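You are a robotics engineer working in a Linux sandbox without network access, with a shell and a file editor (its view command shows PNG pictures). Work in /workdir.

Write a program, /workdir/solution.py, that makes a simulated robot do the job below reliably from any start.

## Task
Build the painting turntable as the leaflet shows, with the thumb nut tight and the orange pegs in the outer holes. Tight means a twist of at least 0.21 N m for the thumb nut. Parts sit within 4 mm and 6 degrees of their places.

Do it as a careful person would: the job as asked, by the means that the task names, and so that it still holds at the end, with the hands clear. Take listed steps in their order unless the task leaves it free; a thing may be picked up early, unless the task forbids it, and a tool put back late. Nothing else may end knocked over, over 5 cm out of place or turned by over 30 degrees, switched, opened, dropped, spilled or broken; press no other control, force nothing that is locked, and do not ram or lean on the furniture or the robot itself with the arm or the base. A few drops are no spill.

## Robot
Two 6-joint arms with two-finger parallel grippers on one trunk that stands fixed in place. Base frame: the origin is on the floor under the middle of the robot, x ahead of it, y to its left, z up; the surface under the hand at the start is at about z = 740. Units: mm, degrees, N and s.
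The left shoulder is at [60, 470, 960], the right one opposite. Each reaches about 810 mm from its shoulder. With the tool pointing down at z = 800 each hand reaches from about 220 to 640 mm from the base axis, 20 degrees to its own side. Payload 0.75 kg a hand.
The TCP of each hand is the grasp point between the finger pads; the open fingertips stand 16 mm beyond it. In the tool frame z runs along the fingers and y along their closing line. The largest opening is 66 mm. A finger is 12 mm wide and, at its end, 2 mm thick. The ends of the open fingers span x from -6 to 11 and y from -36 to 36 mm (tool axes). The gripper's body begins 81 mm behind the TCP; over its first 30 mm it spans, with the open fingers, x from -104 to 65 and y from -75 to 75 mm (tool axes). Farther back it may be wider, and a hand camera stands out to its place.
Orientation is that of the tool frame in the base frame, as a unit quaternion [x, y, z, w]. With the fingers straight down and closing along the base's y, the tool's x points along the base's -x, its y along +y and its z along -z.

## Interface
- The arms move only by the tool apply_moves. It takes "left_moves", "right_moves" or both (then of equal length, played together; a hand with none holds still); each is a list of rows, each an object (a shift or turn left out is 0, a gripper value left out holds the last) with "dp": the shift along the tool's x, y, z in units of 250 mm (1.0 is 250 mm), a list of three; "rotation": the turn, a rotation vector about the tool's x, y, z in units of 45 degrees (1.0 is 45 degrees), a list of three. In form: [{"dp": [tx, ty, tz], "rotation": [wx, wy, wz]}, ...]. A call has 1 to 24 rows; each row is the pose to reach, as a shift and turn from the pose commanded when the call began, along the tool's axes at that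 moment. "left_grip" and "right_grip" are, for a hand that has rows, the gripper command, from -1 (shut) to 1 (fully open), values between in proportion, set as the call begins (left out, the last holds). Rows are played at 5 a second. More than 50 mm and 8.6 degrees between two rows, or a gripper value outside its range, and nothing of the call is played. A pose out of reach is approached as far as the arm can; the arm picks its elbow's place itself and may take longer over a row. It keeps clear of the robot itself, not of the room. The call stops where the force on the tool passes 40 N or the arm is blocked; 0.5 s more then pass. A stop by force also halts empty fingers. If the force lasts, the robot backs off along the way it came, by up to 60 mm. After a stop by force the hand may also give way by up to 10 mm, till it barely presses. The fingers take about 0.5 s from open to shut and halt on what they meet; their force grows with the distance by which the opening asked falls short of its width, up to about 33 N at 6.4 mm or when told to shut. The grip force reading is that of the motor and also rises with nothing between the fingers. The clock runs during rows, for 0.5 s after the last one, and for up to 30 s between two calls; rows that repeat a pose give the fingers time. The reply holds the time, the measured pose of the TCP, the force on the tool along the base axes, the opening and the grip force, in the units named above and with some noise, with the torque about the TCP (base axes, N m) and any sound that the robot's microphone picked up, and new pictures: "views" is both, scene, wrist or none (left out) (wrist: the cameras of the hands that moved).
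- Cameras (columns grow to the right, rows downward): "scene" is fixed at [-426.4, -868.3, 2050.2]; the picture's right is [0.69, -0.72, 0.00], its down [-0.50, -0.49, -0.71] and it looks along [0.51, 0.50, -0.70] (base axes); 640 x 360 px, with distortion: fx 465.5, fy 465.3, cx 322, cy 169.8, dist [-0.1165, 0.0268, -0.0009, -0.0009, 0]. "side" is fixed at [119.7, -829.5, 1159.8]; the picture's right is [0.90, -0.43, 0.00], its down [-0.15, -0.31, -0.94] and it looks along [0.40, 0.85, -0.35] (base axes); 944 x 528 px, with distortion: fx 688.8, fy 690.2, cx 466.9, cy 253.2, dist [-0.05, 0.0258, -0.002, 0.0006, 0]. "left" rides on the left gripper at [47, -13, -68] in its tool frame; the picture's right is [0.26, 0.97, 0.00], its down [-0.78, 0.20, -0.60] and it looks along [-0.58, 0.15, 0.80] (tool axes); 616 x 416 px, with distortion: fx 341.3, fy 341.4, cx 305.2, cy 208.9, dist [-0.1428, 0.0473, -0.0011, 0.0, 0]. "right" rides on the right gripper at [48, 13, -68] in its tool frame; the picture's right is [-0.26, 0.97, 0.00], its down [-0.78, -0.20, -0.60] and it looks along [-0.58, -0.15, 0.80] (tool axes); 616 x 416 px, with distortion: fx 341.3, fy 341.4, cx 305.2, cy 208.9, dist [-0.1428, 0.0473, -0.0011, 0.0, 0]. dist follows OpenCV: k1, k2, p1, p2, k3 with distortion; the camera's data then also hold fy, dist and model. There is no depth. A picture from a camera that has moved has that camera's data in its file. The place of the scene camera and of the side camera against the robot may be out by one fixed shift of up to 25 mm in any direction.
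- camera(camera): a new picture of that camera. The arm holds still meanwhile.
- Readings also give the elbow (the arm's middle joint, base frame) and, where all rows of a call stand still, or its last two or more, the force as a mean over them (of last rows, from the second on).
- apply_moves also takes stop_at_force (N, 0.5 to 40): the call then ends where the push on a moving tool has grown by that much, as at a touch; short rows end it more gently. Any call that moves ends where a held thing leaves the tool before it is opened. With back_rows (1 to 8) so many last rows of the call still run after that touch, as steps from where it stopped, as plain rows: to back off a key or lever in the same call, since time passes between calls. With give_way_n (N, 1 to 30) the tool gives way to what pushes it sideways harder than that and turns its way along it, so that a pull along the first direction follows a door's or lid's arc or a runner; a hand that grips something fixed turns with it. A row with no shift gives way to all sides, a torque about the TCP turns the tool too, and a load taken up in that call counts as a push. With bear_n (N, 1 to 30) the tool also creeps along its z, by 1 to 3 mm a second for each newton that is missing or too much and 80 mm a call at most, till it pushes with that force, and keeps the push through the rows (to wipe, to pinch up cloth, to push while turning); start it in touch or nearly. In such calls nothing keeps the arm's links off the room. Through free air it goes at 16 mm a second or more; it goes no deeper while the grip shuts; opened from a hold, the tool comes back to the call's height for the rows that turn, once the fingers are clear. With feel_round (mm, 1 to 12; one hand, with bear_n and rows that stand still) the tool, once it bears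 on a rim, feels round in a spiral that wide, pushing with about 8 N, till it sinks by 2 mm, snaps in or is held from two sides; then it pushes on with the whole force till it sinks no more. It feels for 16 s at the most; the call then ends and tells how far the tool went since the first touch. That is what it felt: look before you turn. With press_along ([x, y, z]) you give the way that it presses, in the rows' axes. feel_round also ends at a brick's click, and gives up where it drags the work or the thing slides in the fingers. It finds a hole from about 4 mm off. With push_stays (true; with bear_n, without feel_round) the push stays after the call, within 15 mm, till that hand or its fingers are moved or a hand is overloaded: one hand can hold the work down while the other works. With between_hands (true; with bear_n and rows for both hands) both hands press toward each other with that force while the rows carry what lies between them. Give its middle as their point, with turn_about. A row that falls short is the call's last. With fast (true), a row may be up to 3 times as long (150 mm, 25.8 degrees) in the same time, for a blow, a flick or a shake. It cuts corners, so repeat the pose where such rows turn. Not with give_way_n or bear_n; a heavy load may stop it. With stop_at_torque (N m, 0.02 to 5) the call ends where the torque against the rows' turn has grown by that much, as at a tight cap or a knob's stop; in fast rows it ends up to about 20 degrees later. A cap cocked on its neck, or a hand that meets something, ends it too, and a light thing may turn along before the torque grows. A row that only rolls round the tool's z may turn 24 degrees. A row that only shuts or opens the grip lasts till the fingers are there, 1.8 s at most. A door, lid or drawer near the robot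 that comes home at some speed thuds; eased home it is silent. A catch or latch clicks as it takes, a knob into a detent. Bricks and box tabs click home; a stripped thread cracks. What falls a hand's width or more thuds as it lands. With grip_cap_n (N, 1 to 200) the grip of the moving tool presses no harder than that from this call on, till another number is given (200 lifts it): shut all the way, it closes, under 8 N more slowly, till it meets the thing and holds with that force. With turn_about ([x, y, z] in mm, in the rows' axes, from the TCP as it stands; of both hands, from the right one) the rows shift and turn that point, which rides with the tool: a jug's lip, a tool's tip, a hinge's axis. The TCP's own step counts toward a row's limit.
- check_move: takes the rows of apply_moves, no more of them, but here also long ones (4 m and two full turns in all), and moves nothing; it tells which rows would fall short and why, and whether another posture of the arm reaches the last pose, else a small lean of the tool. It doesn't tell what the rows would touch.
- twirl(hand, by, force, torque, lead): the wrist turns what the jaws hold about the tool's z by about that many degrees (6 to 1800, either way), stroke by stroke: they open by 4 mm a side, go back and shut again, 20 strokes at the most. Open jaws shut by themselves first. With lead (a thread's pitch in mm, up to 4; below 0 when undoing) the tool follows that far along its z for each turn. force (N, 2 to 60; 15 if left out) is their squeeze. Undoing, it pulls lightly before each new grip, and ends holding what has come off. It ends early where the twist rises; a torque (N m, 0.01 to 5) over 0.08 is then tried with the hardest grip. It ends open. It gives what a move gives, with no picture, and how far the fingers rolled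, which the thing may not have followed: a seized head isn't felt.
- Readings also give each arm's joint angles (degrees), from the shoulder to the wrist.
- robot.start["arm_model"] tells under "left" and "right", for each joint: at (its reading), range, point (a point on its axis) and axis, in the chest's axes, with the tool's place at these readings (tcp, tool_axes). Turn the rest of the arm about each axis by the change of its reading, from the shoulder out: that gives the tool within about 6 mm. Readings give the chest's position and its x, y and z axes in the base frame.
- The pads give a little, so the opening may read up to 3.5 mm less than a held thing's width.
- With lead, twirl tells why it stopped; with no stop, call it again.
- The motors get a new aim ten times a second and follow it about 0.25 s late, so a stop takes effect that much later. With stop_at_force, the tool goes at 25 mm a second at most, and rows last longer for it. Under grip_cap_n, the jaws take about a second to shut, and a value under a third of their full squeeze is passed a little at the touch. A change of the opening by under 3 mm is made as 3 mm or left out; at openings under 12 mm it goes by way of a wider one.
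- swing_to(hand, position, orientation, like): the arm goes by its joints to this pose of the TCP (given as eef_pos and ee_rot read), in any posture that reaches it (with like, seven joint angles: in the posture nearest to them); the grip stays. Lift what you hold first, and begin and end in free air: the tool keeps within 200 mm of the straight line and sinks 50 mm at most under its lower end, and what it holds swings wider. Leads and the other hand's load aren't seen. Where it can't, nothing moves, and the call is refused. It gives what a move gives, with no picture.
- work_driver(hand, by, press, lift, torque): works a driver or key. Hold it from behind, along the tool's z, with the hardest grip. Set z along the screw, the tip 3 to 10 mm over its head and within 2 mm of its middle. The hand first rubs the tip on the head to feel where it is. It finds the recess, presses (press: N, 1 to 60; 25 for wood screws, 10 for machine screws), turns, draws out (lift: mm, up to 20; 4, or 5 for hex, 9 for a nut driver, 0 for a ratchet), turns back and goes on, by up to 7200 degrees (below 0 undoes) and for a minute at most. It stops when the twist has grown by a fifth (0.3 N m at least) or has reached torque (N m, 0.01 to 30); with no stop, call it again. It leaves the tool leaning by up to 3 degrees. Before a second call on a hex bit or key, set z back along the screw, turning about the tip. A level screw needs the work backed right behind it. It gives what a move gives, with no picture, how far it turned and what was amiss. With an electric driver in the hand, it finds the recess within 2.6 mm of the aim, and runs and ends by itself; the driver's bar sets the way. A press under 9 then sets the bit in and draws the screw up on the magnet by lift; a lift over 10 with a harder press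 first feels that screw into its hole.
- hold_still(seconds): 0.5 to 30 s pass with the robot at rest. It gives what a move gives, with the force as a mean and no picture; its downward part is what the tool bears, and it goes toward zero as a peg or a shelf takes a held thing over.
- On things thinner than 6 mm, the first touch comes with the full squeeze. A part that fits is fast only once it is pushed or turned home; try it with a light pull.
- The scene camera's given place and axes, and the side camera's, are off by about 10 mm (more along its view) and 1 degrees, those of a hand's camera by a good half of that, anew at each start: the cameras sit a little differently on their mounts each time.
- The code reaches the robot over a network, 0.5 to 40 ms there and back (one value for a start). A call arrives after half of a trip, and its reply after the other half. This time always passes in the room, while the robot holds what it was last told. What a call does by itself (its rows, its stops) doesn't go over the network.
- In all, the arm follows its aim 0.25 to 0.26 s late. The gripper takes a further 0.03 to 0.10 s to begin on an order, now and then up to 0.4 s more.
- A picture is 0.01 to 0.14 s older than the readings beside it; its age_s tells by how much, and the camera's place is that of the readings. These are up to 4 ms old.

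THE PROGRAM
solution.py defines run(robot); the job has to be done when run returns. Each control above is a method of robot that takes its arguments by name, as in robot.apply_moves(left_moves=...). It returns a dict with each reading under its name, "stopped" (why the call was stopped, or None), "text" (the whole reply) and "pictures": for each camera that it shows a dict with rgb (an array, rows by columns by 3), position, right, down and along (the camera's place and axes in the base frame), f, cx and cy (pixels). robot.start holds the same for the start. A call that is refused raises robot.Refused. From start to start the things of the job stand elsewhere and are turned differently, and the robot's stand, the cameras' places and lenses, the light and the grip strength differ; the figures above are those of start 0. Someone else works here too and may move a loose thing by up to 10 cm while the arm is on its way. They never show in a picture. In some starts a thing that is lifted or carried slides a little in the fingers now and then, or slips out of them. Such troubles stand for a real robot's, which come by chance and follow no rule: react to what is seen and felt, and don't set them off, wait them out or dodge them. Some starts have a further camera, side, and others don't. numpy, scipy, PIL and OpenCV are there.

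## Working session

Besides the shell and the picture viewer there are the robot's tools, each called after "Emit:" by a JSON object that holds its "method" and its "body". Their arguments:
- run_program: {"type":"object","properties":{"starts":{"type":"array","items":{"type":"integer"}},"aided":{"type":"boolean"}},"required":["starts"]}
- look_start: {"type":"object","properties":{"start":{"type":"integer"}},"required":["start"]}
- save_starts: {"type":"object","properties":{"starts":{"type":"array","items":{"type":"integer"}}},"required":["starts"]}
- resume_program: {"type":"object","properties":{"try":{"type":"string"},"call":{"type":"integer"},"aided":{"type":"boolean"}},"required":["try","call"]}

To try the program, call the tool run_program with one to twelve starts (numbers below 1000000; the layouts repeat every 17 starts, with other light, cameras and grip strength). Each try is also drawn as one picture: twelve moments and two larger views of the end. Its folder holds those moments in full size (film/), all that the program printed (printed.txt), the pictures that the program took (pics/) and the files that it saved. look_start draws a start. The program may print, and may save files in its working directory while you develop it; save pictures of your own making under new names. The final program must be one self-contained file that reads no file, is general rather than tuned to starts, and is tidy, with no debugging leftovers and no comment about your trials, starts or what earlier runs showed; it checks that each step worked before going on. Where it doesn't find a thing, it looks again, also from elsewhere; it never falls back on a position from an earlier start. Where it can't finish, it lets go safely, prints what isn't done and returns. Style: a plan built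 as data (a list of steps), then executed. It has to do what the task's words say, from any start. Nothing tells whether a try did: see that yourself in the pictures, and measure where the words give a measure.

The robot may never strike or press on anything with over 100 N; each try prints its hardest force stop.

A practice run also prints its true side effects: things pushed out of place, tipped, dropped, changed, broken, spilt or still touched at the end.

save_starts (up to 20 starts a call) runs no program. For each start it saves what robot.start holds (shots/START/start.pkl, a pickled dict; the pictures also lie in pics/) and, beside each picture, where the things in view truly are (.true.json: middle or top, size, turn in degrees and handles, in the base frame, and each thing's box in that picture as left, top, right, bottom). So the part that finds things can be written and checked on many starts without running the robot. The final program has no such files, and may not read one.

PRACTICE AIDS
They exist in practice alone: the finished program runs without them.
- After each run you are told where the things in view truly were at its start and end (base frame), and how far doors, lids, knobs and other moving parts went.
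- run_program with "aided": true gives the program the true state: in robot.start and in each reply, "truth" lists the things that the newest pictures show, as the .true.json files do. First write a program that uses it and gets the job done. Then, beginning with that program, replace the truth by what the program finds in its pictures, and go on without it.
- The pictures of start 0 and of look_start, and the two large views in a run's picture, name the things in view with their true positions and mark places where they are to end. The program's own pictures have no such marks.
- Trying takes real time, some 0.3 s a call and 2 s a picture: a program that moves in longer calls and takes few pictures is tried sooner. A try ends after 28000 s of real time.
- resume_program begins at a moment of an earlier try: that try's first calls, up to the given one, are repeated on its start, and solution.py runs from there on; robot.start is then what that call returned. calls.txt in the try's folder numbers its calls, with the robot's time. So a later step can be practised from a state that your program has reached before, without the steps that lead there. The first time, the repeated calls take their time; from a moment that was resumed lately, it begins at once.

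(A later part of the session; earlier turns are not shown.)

```bash
cd /workdir && cat src/g_handling.py
```

```text
# ---------------------------------------------------------------- handling things

PINCH = np.array([3.2, 0.0, 13.0])
TILTS = (0, 12, -12, 24, -24, 36, -36, 44, -44, 49, -49, -53, -57, -62)
LYING_TILTS = tuple(sign * tilt for tilt in (70, 84, 98, 112, 126) for sign in (1, -1))
HOVER = 50.0
SURVEY = {'right': [(320, -40), (330, -260), (330, -470), (560, -480), (720, -440), (720, -240), (540, -260)],
          'left': [(680, 250), (700, 400), (560, 320), (430, 390), (430, 200)]}


def hold_at(spot, tilt):
    """The tool's pose in a part's axes, with its lowest corner at the spot's height."""
    rise = 2.8 * np.cos(np.radians(tilt)) + 5.0 * abs(np.sin(np.radians(tilt)))
    return spot @ shift(z=rise) @ turn('y', tilt) @ DOWN @ shift(*-PINCH)


def view_pose(arm, point, azimuth, slant, distance, roll, pitch=0.0):
    """The tool's pose from which the camera sees a point, pitch degrees away from the fingers."""
    camera = (shift(*point) @ turn('z', -arm.sign * azimuth) @ turn('y', -slant) @ DOWN
              @ turn('z', 90 - arm.sign * roll) @ shift(z=-distance) @ turn('x', -pitch))
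    return camera @ inv(arm.mount)


@dataclass
class Load:
    thing: Thing
    pose: np.ndarray   # in the tool's axes
    width: float       # the opening that was read when it was taken


@dataclass
class Grasp:
    cost: float
    tool: np.ndarray
    width: float
    opening: float


class Hands:
    """Moves the arms clear of things, and takes and sets down parts."""

    def __init__(self, robot):
        self.robot = robot
        self.arms = {side: Arm(robot, side) for side in ('right', 'left')}
        self.bench = Bench()

    def other(self, arm):
        return self.arms['left' if arm.side == 'right' else 'right']

    # -- getting about

    def bodies(self, arm, pose):
        """The hand and its load at a pose."""
        loads = [Thing(arm.load.thing.shape, pose @ arm.load.pose)] if arm.load else []
        return [Thing(arm.hand, pose)] + loads

    def hiding(self, arm, *without):
        """All that can hide the given things from a camera while this arm is at work."""
        held = [arm.load.thing] if arm.load else []
        bodies = self.bodies(arm, arm.pose)[:1 if set(held) & set(without) else 2]
        return np.vstack([self.bench.solids(*held, *without)] + [body.shape.solids_at(body.pose) for body in bodies])

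    def room(self, arm, pose, further=()):
        """How near the hand and its load come to anything at this pose."""
        other = self.other(arm)
        without = [hand.load.thing for hand in (arm, other) if hand.load]
        further = [*self.bodies(other, other.pose), *further]
        return min(min(self.bench.clearance(body.shape, body.pose, without, further),
                       put(body.pose, body.shape.skin)[:, 2].min() - TABLE) for body in self.bodies(arm, pose))

    def raised(self, arm, pose, height):
        """Joint angles above a pose, drawn toward the shoulder as far as the reach needs."""
        lowest = at(pose)[2] - 16
        if arm.load:
            lowest = min(lowest, put(pose @ arm.load.pose, arm.load.thing.shape.skin)[:, 2].min())
        pose = lifted(pose, max(0.0, height - lowest))
        inward = unit((arm.shoulder - at(pose)) * (1, 1, 0))
        for distance in range(0, 200, 8):
            joints = arm.joints_for(shift(*inward * distance) @ pose, slack=4.0)
            if joints is not None:
                return joints
        return arm.joints_for(self.rest_pose(arm))

    def routes(self, arm, pose):
        """Ways to a pose, as joint angles to pass: ever higher ones, then with the hand drawn in."""
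        for height in (0, 800, 870, 900, 950):
            yield [self.raised(arm, end, height) for end in (arm.pose, pose)]
        folded = arm.joints_for(self.rest_pose(arm))[1:]
        for height in (900, 0):
            first, last = [self.raised(arm, end, height) for end in (arm.pose, pose)]
            yield [first, np.r_[first[0], folded], np.r_[last[0], folded], last]

    def travel(self, arm, pose):
        """Goes to a pose by the first way that keeps well clear of everything."""
        goal, ends = arm.needed(pose), np.array([at(arm.pose), at(pose)])
        enough = min(25.0, 0.85 * self.room(arm, arm.pose), 0.85 * self.room(arm, pose))

        def spare(joints, pace):
            tool = arm.pose_at(joints)
            under_way = pace > 20 and norm(ends - at(tool), axis=1).min() > 60
            return self.room(arm, tool) - (25.0 if under_way else enough)

        best = -np.inf, None
        for route in self.routes(arm, pose):
            legs = list(zip([arm.joints] + route, route + [goal], [20.0] + [42.0] * (len(route) - 1) + [20.0]))
            legs = [leg for leg in legs if np.abs(leg[1] - leg[0]).max() > 0.05] or legs[-1:]
            least = min(spare(joints, pace) for start, end, pace in legs for joints in arm.rows_to(start, end, 25.0))
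            best = max(best, (least, legs), key=lambda entry: entry[0])
            if least >= 0:
                break
        note('  travel', arm.side, len(best[1]), round(best[0], 1), round(enough, 1))  # dbg
        if best[0] < -20:
            raise Trouble('there is no free way for the %s hand' % arm.side)
        arm.follow([leg[1] for leg in best[1]], [leg[2] for leg in best[1]])
        arm.free_height = at(pose)[2]

    def rest_pose(self, arm):
        point = np.array([250, arm.sign * 440, 1020])
        return shift(*point) @ turn('z', bearing_of(point - arm.shoulder)) @ DOWN

    def park(self, arm):
        if not arm.station and norm(at(arm.pose) - at(self.rest_pose(arm))) > 30:
            self.travel(arm, self.rest_pose(arm))

    def use(self, side):
        arm = self.arms[side]
        self.park(self.other(arm))
        return arm

    def stay(self, arm):
        """The hand remains where it is, as a thing that the other must keep clear of."""
        arm.station = Thing(arm.hand, arm.pose)
        self.bench.things.append(arm.station)

    def dismiss(self, arm):
        if arm.station:
            self.bench.things.remove(arm.station)
        arm.station = None

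    def suits(self, arm, pose):
        return arm.joints_for(pose, slack=-2.0) is not None and self.room(arm, pose) > 20

    def views_of(self, arm, point, distance):
        """Reachable poses from which to look at a point, each from another side."""
        radial = -arm.sign * bearing_of(point - arm.shoulder)
        for swing, least, roll in ((0, 0, 150), (50, 25, 60), (-50, 25, 150), (0, 35, 0), (110, 20, -90)):
            for slant in range(least, 61, 5):
                pose = view_pose(arm, point, radial + swing, slant, distance, roll)
                if self.suits(arm, pose):
                    yield pose
                    break

    def lookout(self, arm, tool, clear):
        """A pose a little back from a grasp, with a good view of it."""
        pose = lifted(tool, clear + 5) @ shift(z=-25)
        return pose if arm.joints_for(pose) is not None and self.room(arm, pose) > 10 else lifted(tool, HOVER)

    def look_from(self, arm, pose):
        self.travel(arm, pose)
        return arm.look()

    # -- choosing grasps

    def rate(self, arm, tool, width, without, rise=HOVER):
        """The cost of opening or shutting the fingers at this pose, and the best opening."""
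        joints = [arm.joints_for(lifted(tool, height), slack=-2.0) for height in (0, rise)]
        if joints[0] is None or joints[1] is None or abs(tool[2, 1]) > 0.3:
            return None
        if np.abs(joints[1] - joints[0]).max() > 40:
            return None
        strain = ((max(0, 56 - joints[1][2]) / 9) ** 2 + max(0, 40 - min(joints[0][4], joints[1][4])) / 6
                  + abs(joints[0][5]) / 400)
        best = None
        for spare in (22, 12):
            opening = min(round(width + spare), round(WIDEST))
            hand = hand_shape(opening)
            gap = min(self.bench.clearance(hand, lifted(tool, height), without) for height in (4, 20, rise))
            gap = min(gap, put(tool, hand.skin[hand.skin[:, 2] < -10])[:, 2].min() - TABLE + 1)
            cost = strain + 25 / max(gap, 0.1) + 10 / spare
            if gap > 2.0 and (best is None or cost < best.cost):
                best = Grasp(cost, tool, width, opening)
            if gap > 8:
                break
        return best

    def cheapest(self, arm, tools, width, without, rise=HOVER):
        rated = [self.rate(arm, tool, width, without, rise) for tool in tools]
        return min(filter(None, rated), key=lambda grasp: grasp.cost, default=None)

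    def choose_grasp(self, arm, thing, places, tilts=TILTS, rise=HOVER, grips=None):
        """The best way to take a thing so that it can be let go at one of the places."""
        best = None
        for tilt, (width, spot) in itertools.product(tilts, grips or thing.kind.grips):
            hold = hold_at(spot, tilt)
            if (best and abs(tilt) / 8 + 3 > best.cost) or (places[0] @ hold)[2, 2] > 0:
                continue
            take = self.cheapest(arm, [thing.pose @ same @ hold for same in thing.kind.alike], width, (thing,))
            leave = take and self.cheapest(arm, [place @ hold for place in places], width, (thing,), rise)
            if leave:
                take.cost += leave.cost + abs(tilt) / 8
                if best is None or take.cost < best.cost:
                    best = take
        return best

    # -- finding things

    def missing(self, side):
        return [kind for kind in KINDS.values() if kind.side == side
                and sum(thing.shape is kind.shape for thing in self.bench.things) < kind.count]

    def survey(self, arm):
        """Looks the arm's side of the table over until all its parts are known."""
        pictures = []
        for sweep in range(3):
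            for x, y in SURVEY[arm.side]:
                views = list(self.views_of(arm, np.array([x, y, TABLE + 10]), 340))
                if views:
                    pictures.append(self.look_from(arm, views[sweep % len(views)]))
            for _ in range(2):
                doubtful = [spot for kind in self.missing(arm.side) for spot in find(kind, pictures, self.bench)[:2]]
                if not self.missing(arm.side):
                    return
                for spot in doubtful:
                    for pose in list(self.views_of(arm, spot, 200))[sweep:sweep + 2]:
                        pictures.append(self.look_from(arm, pose))
            pictures = pictures[-10:]
        note('missing', [kind.shape.name for kind in self.missing(arm.side)])  # dbg

    def see_again(self, thing, pictures, half, yaws=AS_IS):
        """Measures a resting thing anew; False if it is not there."""
        others = self.bench.solids(thing)
        fit = examine(thing.shape, [thing.pose @ yaw for yaw in yaws], pictures, others, half)
        note('  see', thing.shape.name, fit, 'moved', (at(fit.pose) - at(thing.pose)).round(1))  # dbg
        snap('see ' + thing.shape.name, pictures[-1], [(thing.shape, fit.pose)], others)  # dbg
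        if fit.sure(0.15):
            thing.pose = fit.pose
        return fit.sure(0.15)

    def lose(self, thing):
        """Forgets where a part was and gives up the present try."""
        self.bench.things.remove(thing)
        raise Trouble('the %s was not where it had been' % thing.shape.name)

    # -- taking and letting go

    def take(self, arm, thing, places, *how):
        """Takes a part in a way that lets it be brought to one of the places."""
        for _ in range(3):
            grasp = self.choose_grasp(arm, thing, places, *how)
            if grasp is None:
                raise Trouble('there is no way to take the %s' % thing.shape.name)
            hold, before = inv(thing.pose) @ grasp.tool, thing.pose
            note('  grasp', thing.shape.name, thing.pose, 'tool', grasp.tool, 'cost', grasp.cost, 'opening', grasp.opening)  # dbg
            clear = thing.shape.points_at(thing.pose)[:, 2].max() - put(grasp.tool, PINCH)[2] + 8
            arm.grip(grasp.opening + 20)
            pictures = [self.look_from(arm, self.lookout(arm, grasp.tool, clear))]
            if not self.see_again(thing, pictures, 10):
                self.lose(thing)
            if norm(at(thing.pose) - at(before)) < 8:
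                break
        arm.settle(lifted(thing.pose @ hold, clear), 1.0)
        if not self.see_again(thing, pictures + [arm.look()], 4):
            self.lose(thing)
        arm.grip(grasp.opening)
        arm.peck(thing.pose @ hold, clear - 8)
        error = step_of(inv(arm.pose) @ thing.pose @ hold)
        arm.grip(0)
        note('  shut', arm.width, arm.reply[arm.side + '_gripper_force'], 'error', error)  # dbg
        if not 0.65 * grasp.width - 1 < arm.width < grasp.width + 2.5:
            self.let_go(arm, grasp.opening)
            self.lose(thing)
        arm.load = Load(thing, motion(error * (1, 0, 1, 0, 1, 0)) @ inv(hold), arm.width)
        self.rise(arm, 40)
        self.see_load(arm, [arm.look()])

    def rise(self, arm, height):
        """Goes straight up, as far as the arm reaches."""
        start = arm.pose
        arm.goal = arm.joints.copy()
        for number, step in enumerate(np.linspace(8, height, max(0, int(np.ceil((height - 8) / 18))) + 1)):
            if arm.joints_for(lifted(start, step), slack=1.5) is not None:
                arm.steer(lifted(start, step), 0.3 if number else 0.0)

    def see_load(self, arm, pictures):
        """Measures how the part sits between the fingers, where it may slide and swing."""
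        load, shape, tool = arm.load, arm.load.thing.shape, pictures[0].tool
        pivot, pose = tool @ shift(*PINCH), tool @ load.pose
        views, doubt = [(picture, shape) for picture in pictures], [1.5, 0.3, 1.0, 0.5, 2, 0.5]
        others = self.hiding(arm, load.thing) if pictures[1:] else NO_SOLIDS
        fit = refine(views, pose, doubt, others, pivot, 1.2)
        swung = [pivot @ turn('y', angle) @ inv(pivot) @ pose for angle in spread(18, 6)]
        found, _ = seek(shape, swung, pictures, grid(x=(6, 1), z=(8, 1), ry=(3, 1.5)), 1.0, others, pivot)
        slid = refine(views, found, doubt, others, pivot, 1.0)
        note('  load', shape.name, fit, 'change', step_of(inv(pivot) @ fit.pose @ inv(pose) @ pivot), 'or', slid.match, step_of(inv(pivot) @ slid.pose @ inv(pose) @ pivot).round(1), 'width', arm.width)  # dbg
        if slid.match > fit.match + 0.12 + 0.01 * lean_of(inv(pose) @ slid.pose):
            fit = slid
        snap('load ' + shape.name, pictures[-1], [(shape, fit.pose)], others)  # dbg
        if fit.sure(0.05):
            load.pose = inv(tool) @ fit.pose

    def let_go(self, arm, opening):
        """Opens the fingers and draws them straight up."""
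        if arm.load:
            arm.load.thing.pose = arm.pose @ arm.load.pose
        arm.load = None
        arm.grip(opening)
        self.rise(arm, 40)

    def best_place(self, arm, places, rise=HOVER):
        """Of these poses for the load, the one that the hand has most room for."""
        thing = arm.load.thing
        grasp = self.cheapest(arm, [place @ inv(arm.load.pose) for place in places], arm.load.width, (thing,), rise)
        if grasp is None:
            raise Trouble('the %s cannot be brought to its place' % thing.shape.name)
        return grasp.tool @ arm.load.pose, grasp.opening

    def set_down(self, arm, places):
        place, opening = self.best_place(arm, places)
        tool, thing = place @ inv(arm.load.pose), arm.load.thing
        self.travel(arm, lifted(tool, 25))
        arm.settle(lifted(tool, 7), 1.2)
        arm.peck(lifted(tool, -2), 5)
        self.let_go(arm, opening)
        thing.pose = place
        self.see_again(thing, [arm.look()], 6, POSTS.stances if thing.shape is POST else AS_IS)
```

```bash
cd /workdir && cat src/h_building.py src/j_plan.py
```

```text
# ---------------------------------------------------------------- getting ready

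# Views of the base: azimuth, slant, distance and the camera's roll.
FAR_VIEWS = [(30, 40, 340, 0), (20, 58, 380, 30), (0, 45, 300, 0), (80, 30, 300, 150), (140, 15, 230, -90),
             (100, 45, 300, -90), (60, 45, 380, -90), (60, 15, 230, -90), (-20, 45, 380, 120)]
NEAR_VIEWS = [(60, 20, 260, 0), (60, 5, 230, 150), (120, 30, 230, -90), (0, 30, 230, 60), (60, 10, 230, -90)]
WORK_X = 325.0
LIFT = 9.0    # N with which the hand bears the base while it slides
RAKE = 55.0


class Preparer(Hands):
    """Calibrates the hands, finds the parts and brings the base into reach."""

    def __init__(self, robot):
        super().__init__(robot)
        self.calibration = Calibration(list(self.arms.values()))
        self.calibration.new_place(self.bench.base.pose)

    # -- calibrating

    def look_at_base(self, arm, views, swings):
        pictures, swings = [], list(swings)
        for view in views:
            pose = view_pose(arm, at(self.bench.base.pose), *view)
            if arm.joints_for(pose) is not None and self.room(arm, pose) > 20:
                pictures.append(self.look_from(arm, pose))
                if arm.side not in self.calibration.sightings:
                    arm.grip(30)
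                    self.calibration.see_fingers([pictures[-1], arm.look()])
                    arm.grip(WIDEST)
                fit = self.calibration.see_base(pictures[-1], swings[0])
                note('  base', arm.side, view, fit)  # dbg
                if fit.good(0.6, 0.25) and swings[1:]:
                    swings.pop(0)
                self.bench.move_base(self.calibration.base())
        for picture in pictures:
            if not self.calibration.agrees(picture):
                self.calibration.see_base(picture, 1.0)
        self.bench.move_base(self.calibration.base())
        note('calibrated', arm.side, self.bench.base.pose, arm.offsets, np.sqrt((self.calibration.misses(self.calibration.values) ** 2).mean(1)))  # dbg
        if sum(map(self.calibration.agrees, pictures)) < 3:
            raise Trouble('the %s camera does not find the base' % arm.side)
        return pictures

    def calibrate(self):
        pictures = []
        for side in self.arms:
            own = self.look_at_base(self.use(side), FAR_VIEWS, (14, 8, 6, 6, 4, 3))
            self.calibration.see_fingers(own)
            self.calibration.see_white(own)
            pictures += own
        for picture in pictures:
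            picture.place()
        self.bench.move_base(self.calibration.base())
        self.bench.things.append(Thing(LEAFLET, find_leaflet(pictures, self.bench).pose))

    def find_parts(self):
        for side in ('left', 'right'):
            self.survey(self.use(side))
        panels = sorted(self.bench.loose(PANEL), key=lambda panel: at(panel.pose)[1])
        middle = np.mean([at(panel.pose) for panel in panels], 0)
        self.bench.things.append(Thing(RACK, shift(*middle[:2], TABLE) @ turn('z', yaw_of(panels[0].pose))))
        for thing in self.bench.things: note('thing', thing.shape.name, thing.pose)  # dbg

    # -- measuring the work

    def see_work(self, picture, half, seen=0.25):
        """Measures where the base stands, within half mm of its last place."""
        base, standing = self.bench.base, self.bench.standing()
        frame, others = joined(standing), self.bench.solids(*standing)
        poses = [shift(x, y) @ frame.pose @ turn('z', yaw) for yaw in spread(10 + half / 8, 10)
                 for x, y in itertools.product(spread(half - 10, 34), repeat=2)]
        pose, _ = seek(frame.shape, poses, [picture], grid(x=(18, 3), y=(18, 3), rz=(5, 1.3)), 3.0, others)
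        fit = refine([(picture, frame.shape)], pose, [4, 4, 1, 0.01, 0.01, 2], others, reach=4.0)
        note('  work', fit, 'was', base.pose)  # dbg
        snap('work', picture, [(frame.shape, fit.pose)], others)  # dbg
        if fit.good(0.6, seen):
            self.bench.move_base(level(fit.pose, at(base.pose)[2]))
        return fit.good(0.6, seen)

    def see_cross(self, picture, swing, others, offset=np.eye(4)):
        """Measures how the hub is turned, with all that it carries."""
        cross, axis = joined(self.bench.turning()), offset @ self.bench.base.pose
        cross.pose = offset @ cross.pose
        turned = [axis @ turn('z', angle) @ inv(axis) @ cross.pose for angle in spread(swing, 4)]
        pose, _ = seek(cross.shape, turned, [picture], grid(rz=(2, 0.7), x=(2, 1), y=(2, 1)), 1.0, others, axis)
        fit = refine([(picture, cross.shape)], pose, [1, 1, 1, 0.3, 0.3, 3], others, axis, 1.5)
        note('  cross', fit, 'spin', wrap(yaw_of(fit.pose) - yaw_of(cross.pose)))  # dbg
        snap('cross', picture, [(cross.shape, fit.pose)], others)  # dbg
        if fit.good(0.5, 0.05):
            self.bench.spin(wrap(yaw_of(fit.pose) - yaw_of(cross.pose)))
        return fit.good(0.5, 0.05)

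    def look_at_work(self, arm):
        """Measures where the base stands and how the hub is turned."""
        turning = self.bench.turning()
        arm.grip(WIDEST)
        for distance, half in ((230, 10), (350, 110)):
            for view in self.views_of(arm, put(self.bench.base.pose, UP * 30), distance):
                picture = self.look_from(arm, view)
                if self.see_work(picture, half):
                    if not turning or self.see_cross(picture, 44, self.bench.solids(*turning)):
                        return
        raise Trouble('the base and what it carries are not seen')

    # -- moving the base

    def way_gap(self, thing, way):
        """How near a thing lies to the way that the base is slid along."""
        points = thing.shape.points_at(thing.pose) * (1, 1, 0)
        return min(BASE.gap_to(put(inv(pose), points) * (1, 1, 0) - UP) for pose in way)

    def plan_way(self):
        """Poses of the base from where it is to where both arms reach all of it."""
        start = self.bench.base.pose
        fixed = [thing for thing in self.bench.things if thing.shape in (RACK, PANEL, POST)]
        for y in range(45, -21, -5):
            goal, bend = start.copy(), start.copy()
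            goal[:2, 3] = WORK_X + abs(yaw_of(start)), y
            bend[:2, 3] = np.minimum(at(start)[:2], (WORK_X + 90, y))
            way = [between(a, b, share) for a, b in ((start, bend), (bend, goal))
                   for share in np.linspace(0, 1, int(norm(at(b) - at(a)) / 7) + 2)[1:]]
            if all(self.way_gap(thing, way[::-2]) > min(12, self.way_gap(thing, [start]) - 1) for thing in fixed):
                break
        return way

    def free_places(self, arm, thing):
        """Poses for a thing, resting as it does, on a free spot near the arm."""
        drop = TABLE - put(thing.pose, thing.shape.skin)[:, 2].min()
        resting = turn('z', -yaw_of(thing.pose)) @ shift(*-thing.middle[:2], drop) @ thing.pose
        spots = [shift(x, arm.sign * y) for x in range(270, 500, 25) for y in range(175, 480, 25)]
        around = block_shape('', (-45, 45), (-45, 45), (0, 30), 15.0)

        def worth(spot):
            gap = self.bench.clearance(around, lifted(spot, TABLE), (thing,))
            return gap - norm(at(spot)[:2] - (380, arm.sign * 250)) / 30
        spot = max(spots, key=worth)
        return [spot @ yaw @ resting for yaw in ROUND]

    def rake(self, arm, thing):
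        """Draws a flat part a little nearer, with the shut fingertips in one of its holes."""
        top, best = put(thing.pose, thing.shape.skin)[:, 2].max(), (np.inf, None)
        for hole, swing, tilt in itertools.product(thing.kind.holes, spread(40, 10), range(20, 57, 4)):
            point = np.r_[put(thing.pose, (hole, 0, 0))[:2], top]
            outward = shift(*point) @ turn('z', bearing_of(point - arm.shoulder) + swing)
            ends = [hold_at(outward @ shift(-distance), -tilt) for distance in (0, RAKE)]
            grasps = [self.rate(arm, tool, 0, (thing,)) for tool in ends]
            if all(grasps):
                gap = self.bench.clearance(thing.shape, ends[1] @ inv(ends[0]) @ thing.pose, (thing,))
                best = min(best, (sum(grasp.cost for grasp in grasps) - gap / 5, ends), key=lambda entry: entry[0])
        if best[1] is None:
            raise Trouble('there is no way to take the %s' % thing.shape.name)
        start, end = best[1]
        note('  rake', thing.pose, start, end, best[0])  # dbg
        hold = inv(thing.pose) @ start
        arm.grip(WIDEST)
        if not self.see_again(thing, [self.look_from(arm, lifted(start, HOVER))], 10):
            self.lose(thing)
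        arm.grip(0)
        arm.settle(lifted(thing.pose @ hold, 10), 1.0)
        arm.peck(lifted(thing.pose @ hold, -2), 4)
        for share in np.linspace(0, 1, 7):
            arm.steer(lifted(between(thing.pose @ hold, end, share), -2), force=-2 * UP)
        self.rise(arm, 40)
        arm.grip(WIDEST)
        self.bench.things.remove(thing)
        self.survey(arm)

    def move_aside(self, arm, thing, places):
        """Brings a part to one of the places; one that cannot be gripped only comes nearer."""
        tilts = TILTS if abs(thing.pose[2, 2]) > 0.5 else LYING_TILTS
        for grips in (thing.kind.grips, thing.kind.far_grips):
            if grips and self.choose_grasp(arm, thing, places, tilts, HOVER, grips):
                self.take(arm, thing, places, tilts, HOVER, grips)
                return self.set_down(arm, places)
        return self.rake(arm, thing)

    def clear_way(self):
        way = self.plan_way()
        note('way', way[-1])  # dbg
        for _ in range(12):
            things = [thing for shape in (BEARING, *TURNING) for thing in self.bench.loose(shape)
                      if self.way_gap(thing, way) < min(18, self.way_gap(thing, [self.bench.base.pose]) - 2)]
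            if not things:
                return
            arm = self.use('right')
            self.move_aside(arm, things[0], self.free_places(arm, things[0]))
        raise Trouble('the way of the base does not get clear')

    def take_pin(self, arm, way):
        """Grips the base by its pin, in a way that suits all of its way."""
        base, best = self.bench.base, (np.inf, None)
        for tilt, yaw in itertools.product(range(12, 58, 4), range(-15, 90, 8)):
            hold, cost = turn('z', yaw) @ hold_at(shift(z=5), -tilt), tilt / 8
            for pose in [base.pose] + way[::-6]:
                grasp = cost < best[0] and self.rate(arm, pose @ hold, PIN_WIDTH, (base,))
                cost = max(cost, tilt / 8 + grasp.cost) if grasp else np.inf
            best = min(best, (cost, hold), key=lambda entry: entry[0])
        if best[1] is None:
            raise Trouble('the pin of the base is out of reach')
        tool = base.pose @ best[1]
        note('hold', tool)  # dbg
        arm.grip(PIN_WIDTH + 24)
        self.travel(arm, lifted(tool, HOVER))
        arm.settle(lifted(tool, PIN_HEIGHT), 1.0)
        arm.peck(tool, PIN_HEIGHT - 8)
        arm.grip(0)
        note('  shut', arm.width)  # dbg

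    def drag(self, arm, way):
        """Bears most of the base's weight by its pin and slides it along the way."""
        base = self.bench.base
        hold, pull = inv(base.pose) @ arm.pose, unit(at(way[-1]) - at(base.pose)) * 1.5
        for share in (0.5, 1.0):
            arm.steer(base.pose @ hold, force=share * (pull + UP * LIFT))
        for pose in way + way[-1:] * 3:
            for _ in range(12):
                if abs(arm.width - PIN_WIDTH) > 2.5:
                    raise Trouble('the pin of the base is not between the fingers')
                arm.steer(pose @ hold, force=pull + UP * LIFT)
                self.bench.move_base(level(arm.pose @ inv(hold), at(pose)[2]))
                lag = at(pose) - at(base.pose)
                pull += 0.06 * lag
                note('    drag', base.pose, lag, pull, (arm.command - arm.joints).round(1), arm.force, arm.width, arm.pose @ inv(hold))  # dbg
                if norm(lag) < 12:
                    break
            else:
                raise Trouble('the base does not slide')
        arm.relax()
        note('dragged', base.pose)  # dbg

    def draw_base(self):
        arm, base = self.use('right'), self.bench.base
        for _ in range(4):
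            self.look_at_work(arm)
            way = self.plan_way()
            if norm(at(way[-1]) - at(base.pose)) < 10:
                return
            self.take_pin(arm, way)
            self.drag(arm, way)
            self.let_go(arm, PIN_WIDTH + 24)
        raise Trouble('the base does not get to its place')

    def measure_base(self):
        self.calibration.new_place(self.bench.base.pose)
        for side, swings in (('right', (4, 2)), ('left', (4, 2))):
            arm = self.use(side)
            arm.grip(WIDEST)
            self.look_at_base(arm, NEAR_VIEWS, swings)


# ---------------------------------------------------------------- the plan

SOCKET_DEPTH = 16.0
POST_TILTS = (0, -12, 12, -24, -36, -46)
ON_BASE, ON_HUB = (BASE, 0), (HUB, 0)
STUD = HUB_HEIGHT - HUB_BODY
PLAN = [
    ('calibrate the hands', Builder.calibrate),
    ('find the parts', Builder.find_parts),
    ('clear the way of the base', Builder.clear_way),
    ('draw the base nearer', Builder.draw_base),
    ('measure the base', Builder.measure_base),
    ('fit the bearing', Builder.fit, Seat(BEARING, ON_BASE, shift(), PIN_HEIGHT)),
    ('fit the hub', Builder.fit, Seat(HUB, ON_BASE, shift(z=BEARING_HEIGHT), PIN_HEIGHT - BEARING_HEIGHT)),
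    ('fit the lower cross arm', Builder.fit, Seat(CROSS_ARM, ON_HUB, shift(z=HUB_BODY), STUD)),
    ('fit the upper cross arm', Builder.fit,
     Seat(CROSS_ARM, ON_HUB, shift(z=HUB_BODY) @ turn('z', 90) @ FLIPPED, STUD - ARM_HEIGHT / 2)),
    ('hold the cross', Builder.hold_cross),
    ('start the thumb nut', Builder.start_nut, Seat(NUT, ON_HUB, shift(z=HUB_BODY + ARM_HEIGHT), STUD - ARM_HEIGHT, (0,))),
    ('tighten the thumb nut', Builder.tighten_nut),
    ('let go of the cross', Builder.free_cross),
    ('measure the cross', Builder.measure_cross),
    *[('fit peg %d' % number, Builder.fit,
       Seat(PEG, (CROSS_ARM, bar), (FLIPPED if bar else shift()) @ shift(end * OUTER_HOLE, 0, ARM_HEIGHT - PEG_PIN),
            PEG_PIN, push=2.0))
      for number, (bar, end) in enumerate(itertools.product((0, 1), (1, -1)), 1)],
    ('square the cross with the base', Builder.square_cross),
    *[('fit post %d' % number, Builder.fit, Seat(POST, ON_BASE, shift(x * SOCKETS, y * SOCKETS, -SOCKET_DEPTH), SOCKET_DEPTH, POST_TILTS))
      for number, (x, y) in enumerate([(1, -1), (-1, -1), (1, 1), (-1, 1)], 1)],
    *[('fit panel %d' % number, Builder.fit,
       Seat(PANEL, ON_BASE, turn('z', yaw) @ shift(0, -SOCKETS), POST_HEIGHT - SOCKET_DEPTH, TILTS[:7]))
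      for number, yaw in enumerate([0, 90, 270, 180], 1)],
    ('look the turntable over', Builder.inspect),
]


def run(robot):
    builder = Builder(robot)
    done = len(list(itertools.takewhile(builder.carry_out, PLAN)))
    builder.stand_clear()
    if done < len(PLAN):
        print('Not done: ' + '; '.join(step[0] for step in PLAN[done:]))
    else:
        print('The turntable is built.')
```

```bash
cd /workdir && cat src/i_fitting.py
```

```text
# ---------------------------------------------------------------- building

TRIES = 5
HELD_YAW = 104.0
HOPS = [(*(0.8 * np.sqrt(n) * np.array([np.cos(2.4 * n), np.sin(2.4 * n)])), 0) for n in range(10)]
STANDING = [1.5, 1.5, 0.6, 0.2, 0.2, 0.4]
SWINGING = [2.0, 2.0, 0.6, 0.3, 0.3, 2.0]
SEATED = [1.5, 1.5, 2.0, 2.0, 2.0, 3.0]
SNUG, TIGHT = 0.07, 0.27    # N m beyond the twist of the freely running nut


@dataclass(eq=False)
class Seat:
    """Where a part belongs."""
    part: Shape
    host: tuple        # the kind of part that takes it, and which one of those
    pose: np.ndarray   # in the host's axes
    mouth: float       # how far above its place it begins to enter
    tilts: tuple = TILTS
    push: float = 10.0  # how far beyond its place the hand aims, to push it home


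class Builder(Preparer):
    """Fits the parts."""

    watch = None   # while one camera watches the other hand: the correction of its pose

    def host_of(self, seat):
        return self.bench.fitted(seat.host[0])[seat.host[1]]

    def posts_of(self, seat):
        point = put(self.bench.base.pose, at(seat.pose))
        return sorted(self.bench.fitted(POST), key=lambda post: norm(at(post.pose) - point))[:2]

    def place_of(self, seat):
        place = self.host_of(seat).pose @ seat.pose
        if seat.part is HUB:
            place = shift(*at(place)) @ turn('z', HELD_YAW)
        if seat.part is PANEL:
            a, b = [put(inv(place) @ post.pose, UP * POST_HEIGHT) * (1, 1, 0) for post in self.posts_of(seat)]
            place = place @ shift(*(a + b) / 2) @ turn('z', wrap(bearing_of(b - a), 180))
        return place

    def fetch(self, arm, seat):
        """Takes a part for a seat, by way of a free spot if need be."""
        place = self.place_of(seat)
        task = [place @ same for same in KINDS[seat.part].alike], seat.tilts, seat.mouth + 22
        for _ in range(5):
            things = [thing for thing in self.bench.loose(seat.part) if thing.pose[2, 2] * place[2, 2] > -0.5]
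            if not things:
                break
            thing = min(things, key=lambda thing: norm(at(thing.pose) - arm.shoulder))
            if self.choose_grasp(arm, thing, *task):
                return self.take(arm, thing, *task)
            spots = self.free_places(arm, thing)[::2]
            spots = [spot for spot in spots if self.choose_grasp(arm, Thing(thing.shape, spot), *task)] or spots
            self.move_aside(arm, thing, spots)
        raise Trouble('no %s is at hand' % seat.part.name)

    # -- measuring the load and its seat

    def offset_of(self, things, picture, others, place, offset=np.eye(4), half=4.0, doubt=STANDING):
        """How far things seem shifted in a picture, near a place."""
        host, pivot = joined(things), shift(*at(place))
        pose = offset @ host.pose
        if half:
            steps = grid(x=(half, 1), y=(half, 1), rz=(doubt[5] // 1.5 * 1.5, 1.5))
            pose, _ = seek(host.shape, [pose], [picture], steps, 1.0, others, pivot)
        fit = refine([(picture, host.shape)], pose, doubt, others, pivot, 2.0)
        note('  host', picture.arm.side, things[0].shape.name, fit, 'change', step_of(inv(pivot) @ fit.pose @ inv(host.pose) @ pivot))  # dbg
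        snap('host ' + things[0].shape.name, picture, [(host.shape, fit.pose)], others)  # dbg
        if half and fit.seen > 0.05 and fit.match < 0.4:
            raise Trouble('the %s is not where it was' % things[0].shape.name)
        return fit.pose @ inv(host.pose) if fit.good(0.45, 0.04, 0.2) else offset

    def landmarks(self, seat):
        return [self.host_of(seat)] if seat.part is PEG else self.bench.standing()

    def see_host(self, arm, seat, picture):
        """Measures what the load goes onto; returns how far the seat seems out of its place."""
        marks, turning = self.landmarks(seat), self.bench.turning()
        if seat.part is PEG:
            if picture.arm is not arm:
                self.see_cross(picture, 8, self.hiding(arm, *turning))
            return self.offset_of(marks, picture, self.hiding(arm, *marks), self.place_of(seat), doubt=SWINGING)
        offset = self.offset_of(marks, picture, self.hiding(arm, *marks), self.place_of(seat))
        if seat.host[0] is HUB and self.bench.fitted(CROSS_ARM):
            others = self.hiding(arm, *turning)
            self.see_cross(picture, 8, others, offset)
            offset = self.offset_of(turning, picture, others, self.place_of(seat), offset, 0.0)
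        return offset

    def start_watch(self, holder, seat, place):
        """A camera judges the depth of its own hand's load badly, so the other one watches."""
        arm, load, marks = self.other(holder), holder.load, joined(self.landmarks(seat))
        arm.grip(WIDEST)
        picture, lowered = arm.look(), place @ inv(load.pose)
        scenes = [(marks.shape, marks.pose, self.hiding(holder, *self.landmarks(seat)))]
        scenes += [(seat.part, tool @ load.pose, np.r_[self.bench.solids(load.thing), holder.hand.solids_at(tool)])
                   for tool in (holder.pose, lowered)]

        def worth(tool):
            picture.pose = tool @ arm.mount
            return min(Sight(picture, shape, pose, others).sharpness(pose, holder.pose) for shape, pose, others in scenes)
        point = at(place) + UP * (seat.mouth + 10)
        views = [view_pose(arm, point, azimuth, slant, distance, 0, 16) for azimuth in range(15, 166, 15)
                 for slant in (68, 56, 44) for distance in (170, 220, 280)]
        views = [tool for tool in views if arm.joints_for(tool, slack=-2.0) is not None
                 and self.room(arm, tool, self.bodies(holder, lowered)) > 28]
        if not views:
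            raise Trouble('there is no view of the %s' % seat.part.name)
        self.travel(arm, max(views, key=worth))
        note('  watch', arm.pose, worth(arm.pose), len(views))  # dbg
        self.watch = np.eye(4)

    def watched(self, arm):
        """The other camera's picture, set to agree with this arm's; none if it does not watch."""
        if self.watch is None:
            return []
        picture = self.other(arm).look()
        picture.pose = self.watch @ picture.pose
        return [picture]

    def line_up(self, arm, seat, same):
        """Measures the load and its seat; returns the pose that the load must get."""
        pictures = [arm.look()] + ([] if self.watch is None else [self.other(arm).look()])
        offsets = [self.see_host(arm, seat, picture) for picture in pictures[::-1]]
        if pictures[1:]:
            self.watch = offsets[1] @ inv(offsets[0])
            pictures[1].pose = self.watch @ pictures[1].pose
        self.see_load(arm, pictures)
        return offsets[-1] @ self.place_of(seat) @ same

    def peg_is_in(self, arm, seat):
        """The cross dips under a peg that has missed its hole, so its height there tells too little."""
        picture, bar, place = self.watched(arm)[0], self.host_of(seat), self.place_of(seat)
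        middle = shift(*at(self.bench.fitted(HUB)[0].pose)) @ turn('z', bearing_of(at(place) - at(bar.pose)))
        dips = [middle @ turn('y', angle) @ inv(middle) for angle in np.arange(0, 9, 1.5)]
        shape, others = joined([bar]).shape, self.hiding(arm, bar)
        pose, _ = seek(shape, [dip @ bar.pose for dip in dips], [picture],
                       grid(x=(3, 1), y=(3, 1), rz=(3, 1)), 1.0, others, middle)
        fit = refine([(picture, shape)], pose, SEATED, others, place, 1.5)
        place, others = fit.pose @ seat.pose, self.hiding(arm, arm.load.thing, bar)
        pose, score = seek(PEG, [lifted(place, height) for height in range(0, 13, 3)], [picture],
                           grid(x=(2, 1), y=(2, 1), z=(1.5, 0.75)), 1.0, others)
        note('  peg in?', fit, 'peg', put(inv(place), at(pose)), score)  # dbg
        snap('peg in', picture, [(shape, fit.pose), (PEG, pose)], others)  # dbg
        return fit.good(0.5, 0.1) and at(pose)[2] - at(place)[2] < 5

    # -- putting the load in

    def height(self, arm, place):
        """How far the load is above its place."""
        feet = arm.load.thing.kind.feet
        return (put(arm.pose @ arm.load.pose, feet) - put(place, feet))[:, 2].max()

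    def enter(self, arm, seat, place):
        """Leads the load into the mouth of its seat."""
        tool, feet = place @ inv(arm.load.pose), put(arm.load.pose, KINDS[seat.part].feet)
        arm.settle(lifted(tool, seat.mouth + 6), 0.5, feet)
        start = self.height(arm, place)
        note('  above', arm.miss(tool, feet).round(1).tolist())  # dbg
        arm.sink(tool, np.linspace(start, seat.mouth - 8, 5))
        if self.height(arm, place) > seat.mouth - 5 and arm.force[2] < 6:
            arm.sink(tool, np.linspace(seat.mouth - 8, seat.mouth - 12, 3))
        self.see_load(arm, [arm.look()] + self.watched(arm))
        note('  entered to', self.height(arm, place), 'of', seat.mouth, inv(place) @ arm.pose @ arm.load.pose, arm.force)  # dbg
        return self.height(arm, place) < seat.mouth - 4.5

    def lower(self, arm, seat, place):
        """Pushes the load down until it goes no further; tells whether it is then home."""
        tool, aim = place @ inv(arm.load.pose), self.height(arm, place)
        arm.steer(lifted(tool, aim - 3))
        aim -= 3
        while aim > -seat.push and self.height(arm, place) < aim + 6:
            step = np.clip(aim / 2, 4, 18)
            arm.sink(tool, np.linspace(aim, aim - step, 4))
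            aim -= step
        self.see_load(arm, [arm.look()] + self.watched(arm))
        left = self.height(arm, place)
        note('  lowered to', left, 'aim', aim, inv(place) @ arm.pose @ arm.load.pose, arm.force)  # dbg
        arm.sink(tool, np.linspace(aim, left - 1, 3))
        return left < 2.5 and (seat.part is not PEG or self.peg_is_in(arm, seat))

    def insert(self, arm, seat, same):
        self.travel(arm, lifted(self.place_of(seat) @ same @ inv(arm.load.pose), seat.mouth + 20))
        if seat.part in (PEG, POST, PANEL):
            self.start_watch(arm, seat, self.place_of(seat) @ same)
        for hop in HOPS:
            place = shift(*hop) @ self.line_up(arm, seat, same)
            if self.enter(arm, seat, place) and self.lower(arm, seat, place):
                return
            self.rise(arm, seat.mouth + 22 - self.height(arm, place))
        raise Trouble('the %s does not go in' % seat.part.name)

    def seems_seated(self, thing, picture):
        if thing in self.bench.turning():
            self.see_cross(picture, 8, self.bench.solids(*self.bench.turning()))
        others = self.bench.solids(thing)
        pose, _ = seek(thing.shape, [thing.pose], [picture], grid(x=(3, 1), y=(3, 1)), 1.0, others)
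        fit = refine([(picture, thing.shape)], pose, SEATED, others, reach=1.5)
        off = step_of(inv(thing.pose) @ fit.pose)
        note('fitted', thing.shape.name, fit, 'off', off.round(1))  # dbg
        snap('fitted ' + thing.shape.name, picture, [(thing.shape, fit.pose)], others)  # dbg
        return fit.sure(0.1) and np.abs(off[1:3]).max() < 3.5 and norm(off[3:5]) < 5

    def check_seated(self, arm, thing):
        """Looks at a part that has been let go, from further sides if it does not seem right."""
        if not self.seems_seated(thing, arm.look()):
            views = self.views_of(arm, thing.middle, 190)
            if not any(self.seems_seated(thing, self.look_from(arm, pose)) for pose in views):
                self.lose(thing)

    def fit(self, seat):
        kind = KINDS[seat.part]
        arm = self.use(kind.side)
        self.look_at_work(arm)
        if seat.part is PANEL:
            self.look_at_posts(arm, self.posts_of(seat))
        self.fetch(arm, seat)
        thing = arm.load.thing
        place, opening = self.best_place(arm, [self.place_of(seat) @ same for same in kind.alike], seat.mouth + 22)
        self.insert(arm, seat, inv(self.place_of(seat)) @ place)
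        self.watch = None
        self.let_go(arm, opening)
        self.bench.add_fitted(thing, self.place_of(seat))
        self.check_seated(arm, thing)

    # -- the panels

    def look_at_posts(self, arm, posts):
        """Measures how the posts lean in their sockets."""
        for post in posts:
            top = put(post.pose, UP * POST_HEIGHT)
            picture, others = self.look_from(arm, next(self.views_of(arm, top, 160))), self.bench.solids(post)
            base = self.bench.base
            picture.pose = inv(self.offset_of([base], picture, self.bench.solids(base), post.pose)) @ picture.pose
            pose, _ = seek(POST, [post.pose], [picture], grid(rx=(3, 0.5), ry=(3, 0.5)), 0.8, others, post.pose)
            fit = refine([(picture, POST)], pose, [0.4, 0.4, 0.5, 2, 2, 2], others, pose, 1.5)
            note('  post', fit, 'top', put(inv(self.bench.base.pose) @ fit.pose, UP * POST_HEIGHT).round(1))  # dbg
            snap('post', picture, [(POST, fit.pose)], others)  # dbg
            if fit.good():
                post.pose = fit.pose

    # -- the cross and its nut

    def turn_cross(self, yaw, within):
        """Turns the cross until one of its arms points this way."""
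        arm, upper, axis = self.use('right'), self.bench.fitted(CROSS_ARM)[-1], self.bench.base.pose
        for _ in range(4):
            self.look_at_work(arm)
            angle = wrap(yaw - yaw_of(upper.pose), 90)
            if abs(angle) < within:
                return
            swings = [axis @ turn('z', share * angle) @ inv(axis) for share in np.linspace(0, 1, 5)]
            grasp = self.choose_grasp(arm, upper, [swings[-1] @ upper.pose @ same for same in CROSS_ARMS.alike])
            tool = lifted(grasp.tool, 3)
            arm.grip(grasp.opening)
            self.travel(arm, lifted(tool, 45))
            arm.settle(lifted(tool, 25), 1.0)
            arm.peck(tool, 15)
            arm.grip(0)
            for swing in swings[1:]:
                arm.steer(swing @ tool, 0.3)
            self.bench.spin(angle)
            self.let_go(arm, grasp.opening)
        raise Trouble('the cross does not turn')

    def square_cross(self):
        self.turn_cross(yaw_of(self.bench.base.pose), 2.0)

    def hold_cross(self):
        """The left hand takes the end of a cross arm, so that the hub cannot turn."""
        self.turn_cross(HELD_YAW, 4.0)
        arm, hub = self.use('left'), self.bench.fitted(HUB)[0]
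        end = hub.pose @ turn('z', 90 * round((HELD_YAW - yaw_of(hub.pose)) / 90)) @ shift(z=HUB_BODY)
        tool = end @ hold_at(shift(74, 0, 0), 60)
        arm.grip(44)
        self.travel(arm, lifted(tool, 47))
        arm.settle(lifted(tool, 24), 1.0)
        arm.peck(tool, 16)
        arm.grip(0)
        note('  holds', arm.width, arm.joints)  # dbg
        if abs(arm.width - ARM_WIDTH) > 4:
            self.let_go(arm, 44)
            raise Trouble('the left hand has missed the cross')
        self.stay(arm)

    def free_cross(self):
        self.park(self.arms['right'])
        self.dismiss(self.arms['left'])
        self.let_go(self.arms['left'], 44)

    def measure_cross(self):
        """The arms have some play, so each is measured for itself once the nut has clamped them."""
        arm = self.use('right')
        self.look_at_work(arm)
        picture, axis = arm.look(), self.bench.base.pose
        for bar in self.bench.fitted(CROSS_ARM):
            others = self.bench.solids(bar)
            change = self.offset_of([bar], picture, others, bar.pose, doubt=SWINGING)
            bar.pose = axis @ turn('z', yaw_of(change)) @ inv(axis) @ bar.pose

    def stroke_start(self, arm, tools):
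        """Of these poses, the one from which the wrist has half a turn clear of the left hand."""
        return min(tools, key=lambda tool: abs(arm.joints_for(tool, slack=200)[5] + 125))

    def start_nut(self, seat):
        """Sets the nut on the stud and turns it until a light pull does not lift it."""
        arm = self.use('right')
        self.fetch(arm, seat)
        nut, place = arm.load.thing, self.place_of(seat)
        same = inv(place) @ self.stroke_start(arm, [place @ same @ inv(arm.load.pose) for same in NUTS.alike]) @ arm.load.pose
        for hop in HOPS:
            self.travel(arm, lifted(self.place_of(seat) @ same @ inv(arm.load.pose), seat.mouth + 20))
            tool, feet = shift(*hop) @ self.line_up(arm, seat, same) @ inv(arm.load.pose), at(arm.load.pose)
            arm.settle(lifted(tool, seat.mouth + 7), 0.5, feet)
            arm.sink(tool, np.linspace(arm.miss(tool, feet)[2], seat.mouth - 5, 5))
            note('  nut rests', arm.miss(tool, feet))  # dbg
            arm.roll(180)
            before = arm.pose
            arm.steer(before, force=UP * 8)
            rise = arm.miss(before)[2]
            note('  nut pulled', rise, arm.force)  # dbg
            arm.steer(before)
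            if rise < 5.5:
                self.let_go(arm, 44)
                self.bench.add_fitted(nut, self.place_of(seat))
                return
            self.rise(arm, 20)
        raise Trouble('the nut does not take the thread')

    def tighten_nut(self):
        arm, nut = self.use('right'), self.bench.fitted(NUT)[0]
        tool = self.stroke_start(arm, [nut.pose @ same @ hold_at(shift(-TIP[0], 0, 8), 0) for same in NUTS.alike])
        running = [0.07]
        for _ in range(20):
            arm.grip(44)
            self.travel(arm, lifted(tool, 22))
            arm.peck(tool, 8, learn=0.5)
            arm.grip(0)
            if abs(arm.width - NUT_WIDTH) > 4:
                raise Trouble('the nut is not on the stud')
            friction, turned, twists = np.median(running), 10.0, [0.0]
            twists.append(arm.roll(turned) - friction)
            while turned < 179 and np.mean(twists[-2:]) < TIGHT:
                angle = min(180 - turned, 34 if max(twists[-2:]) < SNUG else 5)
                twists.append(arm.roll(angle) - friction)
                note('      . roll', angle, twists[-1], arm.width, arm.joints[5], arm.force, arm.reply['left_eef_pos'], arm.reply['left_force'])  # dbg
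                turned += angle
            note('  stroke', turned, friction, np.round(twists[1:], 2), arm.width, arm.miss(tool, UP * 16).round(1))  # dbg
            running += [twist + friction for twist in twists[1:] if twist < SNUG]
            arm.roll(arm.joints[5] - arm.command[5])
            arm.grip(44)
            self.rise(arm, 22)
            if np.mean(twists[-2:]) >= TIGHT:
                return
        raise Trouble('the nut does not get tight')

    # -- checking the whole, and troubles

    def inspect(self):
        """Looks the finished turntable over."""
        self.square_cross()
        arm = self.use('right')
        unseen = [thing for shape in (NUT, PEG, POST, PANEL) for thing in self.bench.fitted(shape)]
        for distance in (300, 240):
            for pose in self.views_of(arm, put(self.bench.base.pose, UP * 50), distance):
                picture = self.look_from(arm, pose)
                unseen = [thing for thing in unseen if not self.seems_seated(thing, picture)]
                if not unseen:
                    return
        raise Trouble('not seen in place: ' + ', '.join(thing.shape.name for thing in unseen))

    def free_hand(self, arm):
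        """Backs off and sets down what the hand still holds."""
        if arm.load:
            arm.grip(0)
            if arm.width < 0.5 * arm.load.width:
                self.bench.things.remove(arm.load.thing)
                arm.load = None
        if not arm.load:
            arm.grip(arm.width + 14)
        self.rise(arm, arm.free_height - at(arm.pose)[2])
        if arm.load:
            thing = arm.load.thing
            self.park(self.other(arm))
            self.see_load(arm, [arm.look()])
            self.set_down(arm, [thing.pose @ same for same in PANELS.alike] if thing.shape is PANEL
                          else self.free_places(arm, thing))

    def recover(self):
        self.watch = None
        for arm in self.arms.values():
            if not arm.station:
                self.free_hand(arm)
        for side in self.arms:
            if self.bench.loose(RACK) and self.missing(side):
                self.survey(self.use(side))

    def carry_out(self, step):
        """Tries a step until it has worked; False if it never does."""
        name, action, *details = step
        for attempt in range(TRIES):
            try:
                if attempt:
                    self.recover()
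                action(self, *details)
                return True
            except (Trouble, self.robot.Refused) as trouble:
                print('Trouble in the step "%s": %s' % (name, trouble))
                note('TROUBLE', name, trouble, __import__('traceback').format_exc(limit=-4))  # dbg
        return False

    def stand_clear(self):
        for arm in self.arms.values():
            self.dismiss(arm)
        for action, arm in itertools.product((self.free_hand, self.park), self.arms.values()):
            try:
                action(arm)
            except (Trouble, self.robot.Refused) as trouble:
                print('The %s hand is not clear: %s' % (arm.side, trouble))
```

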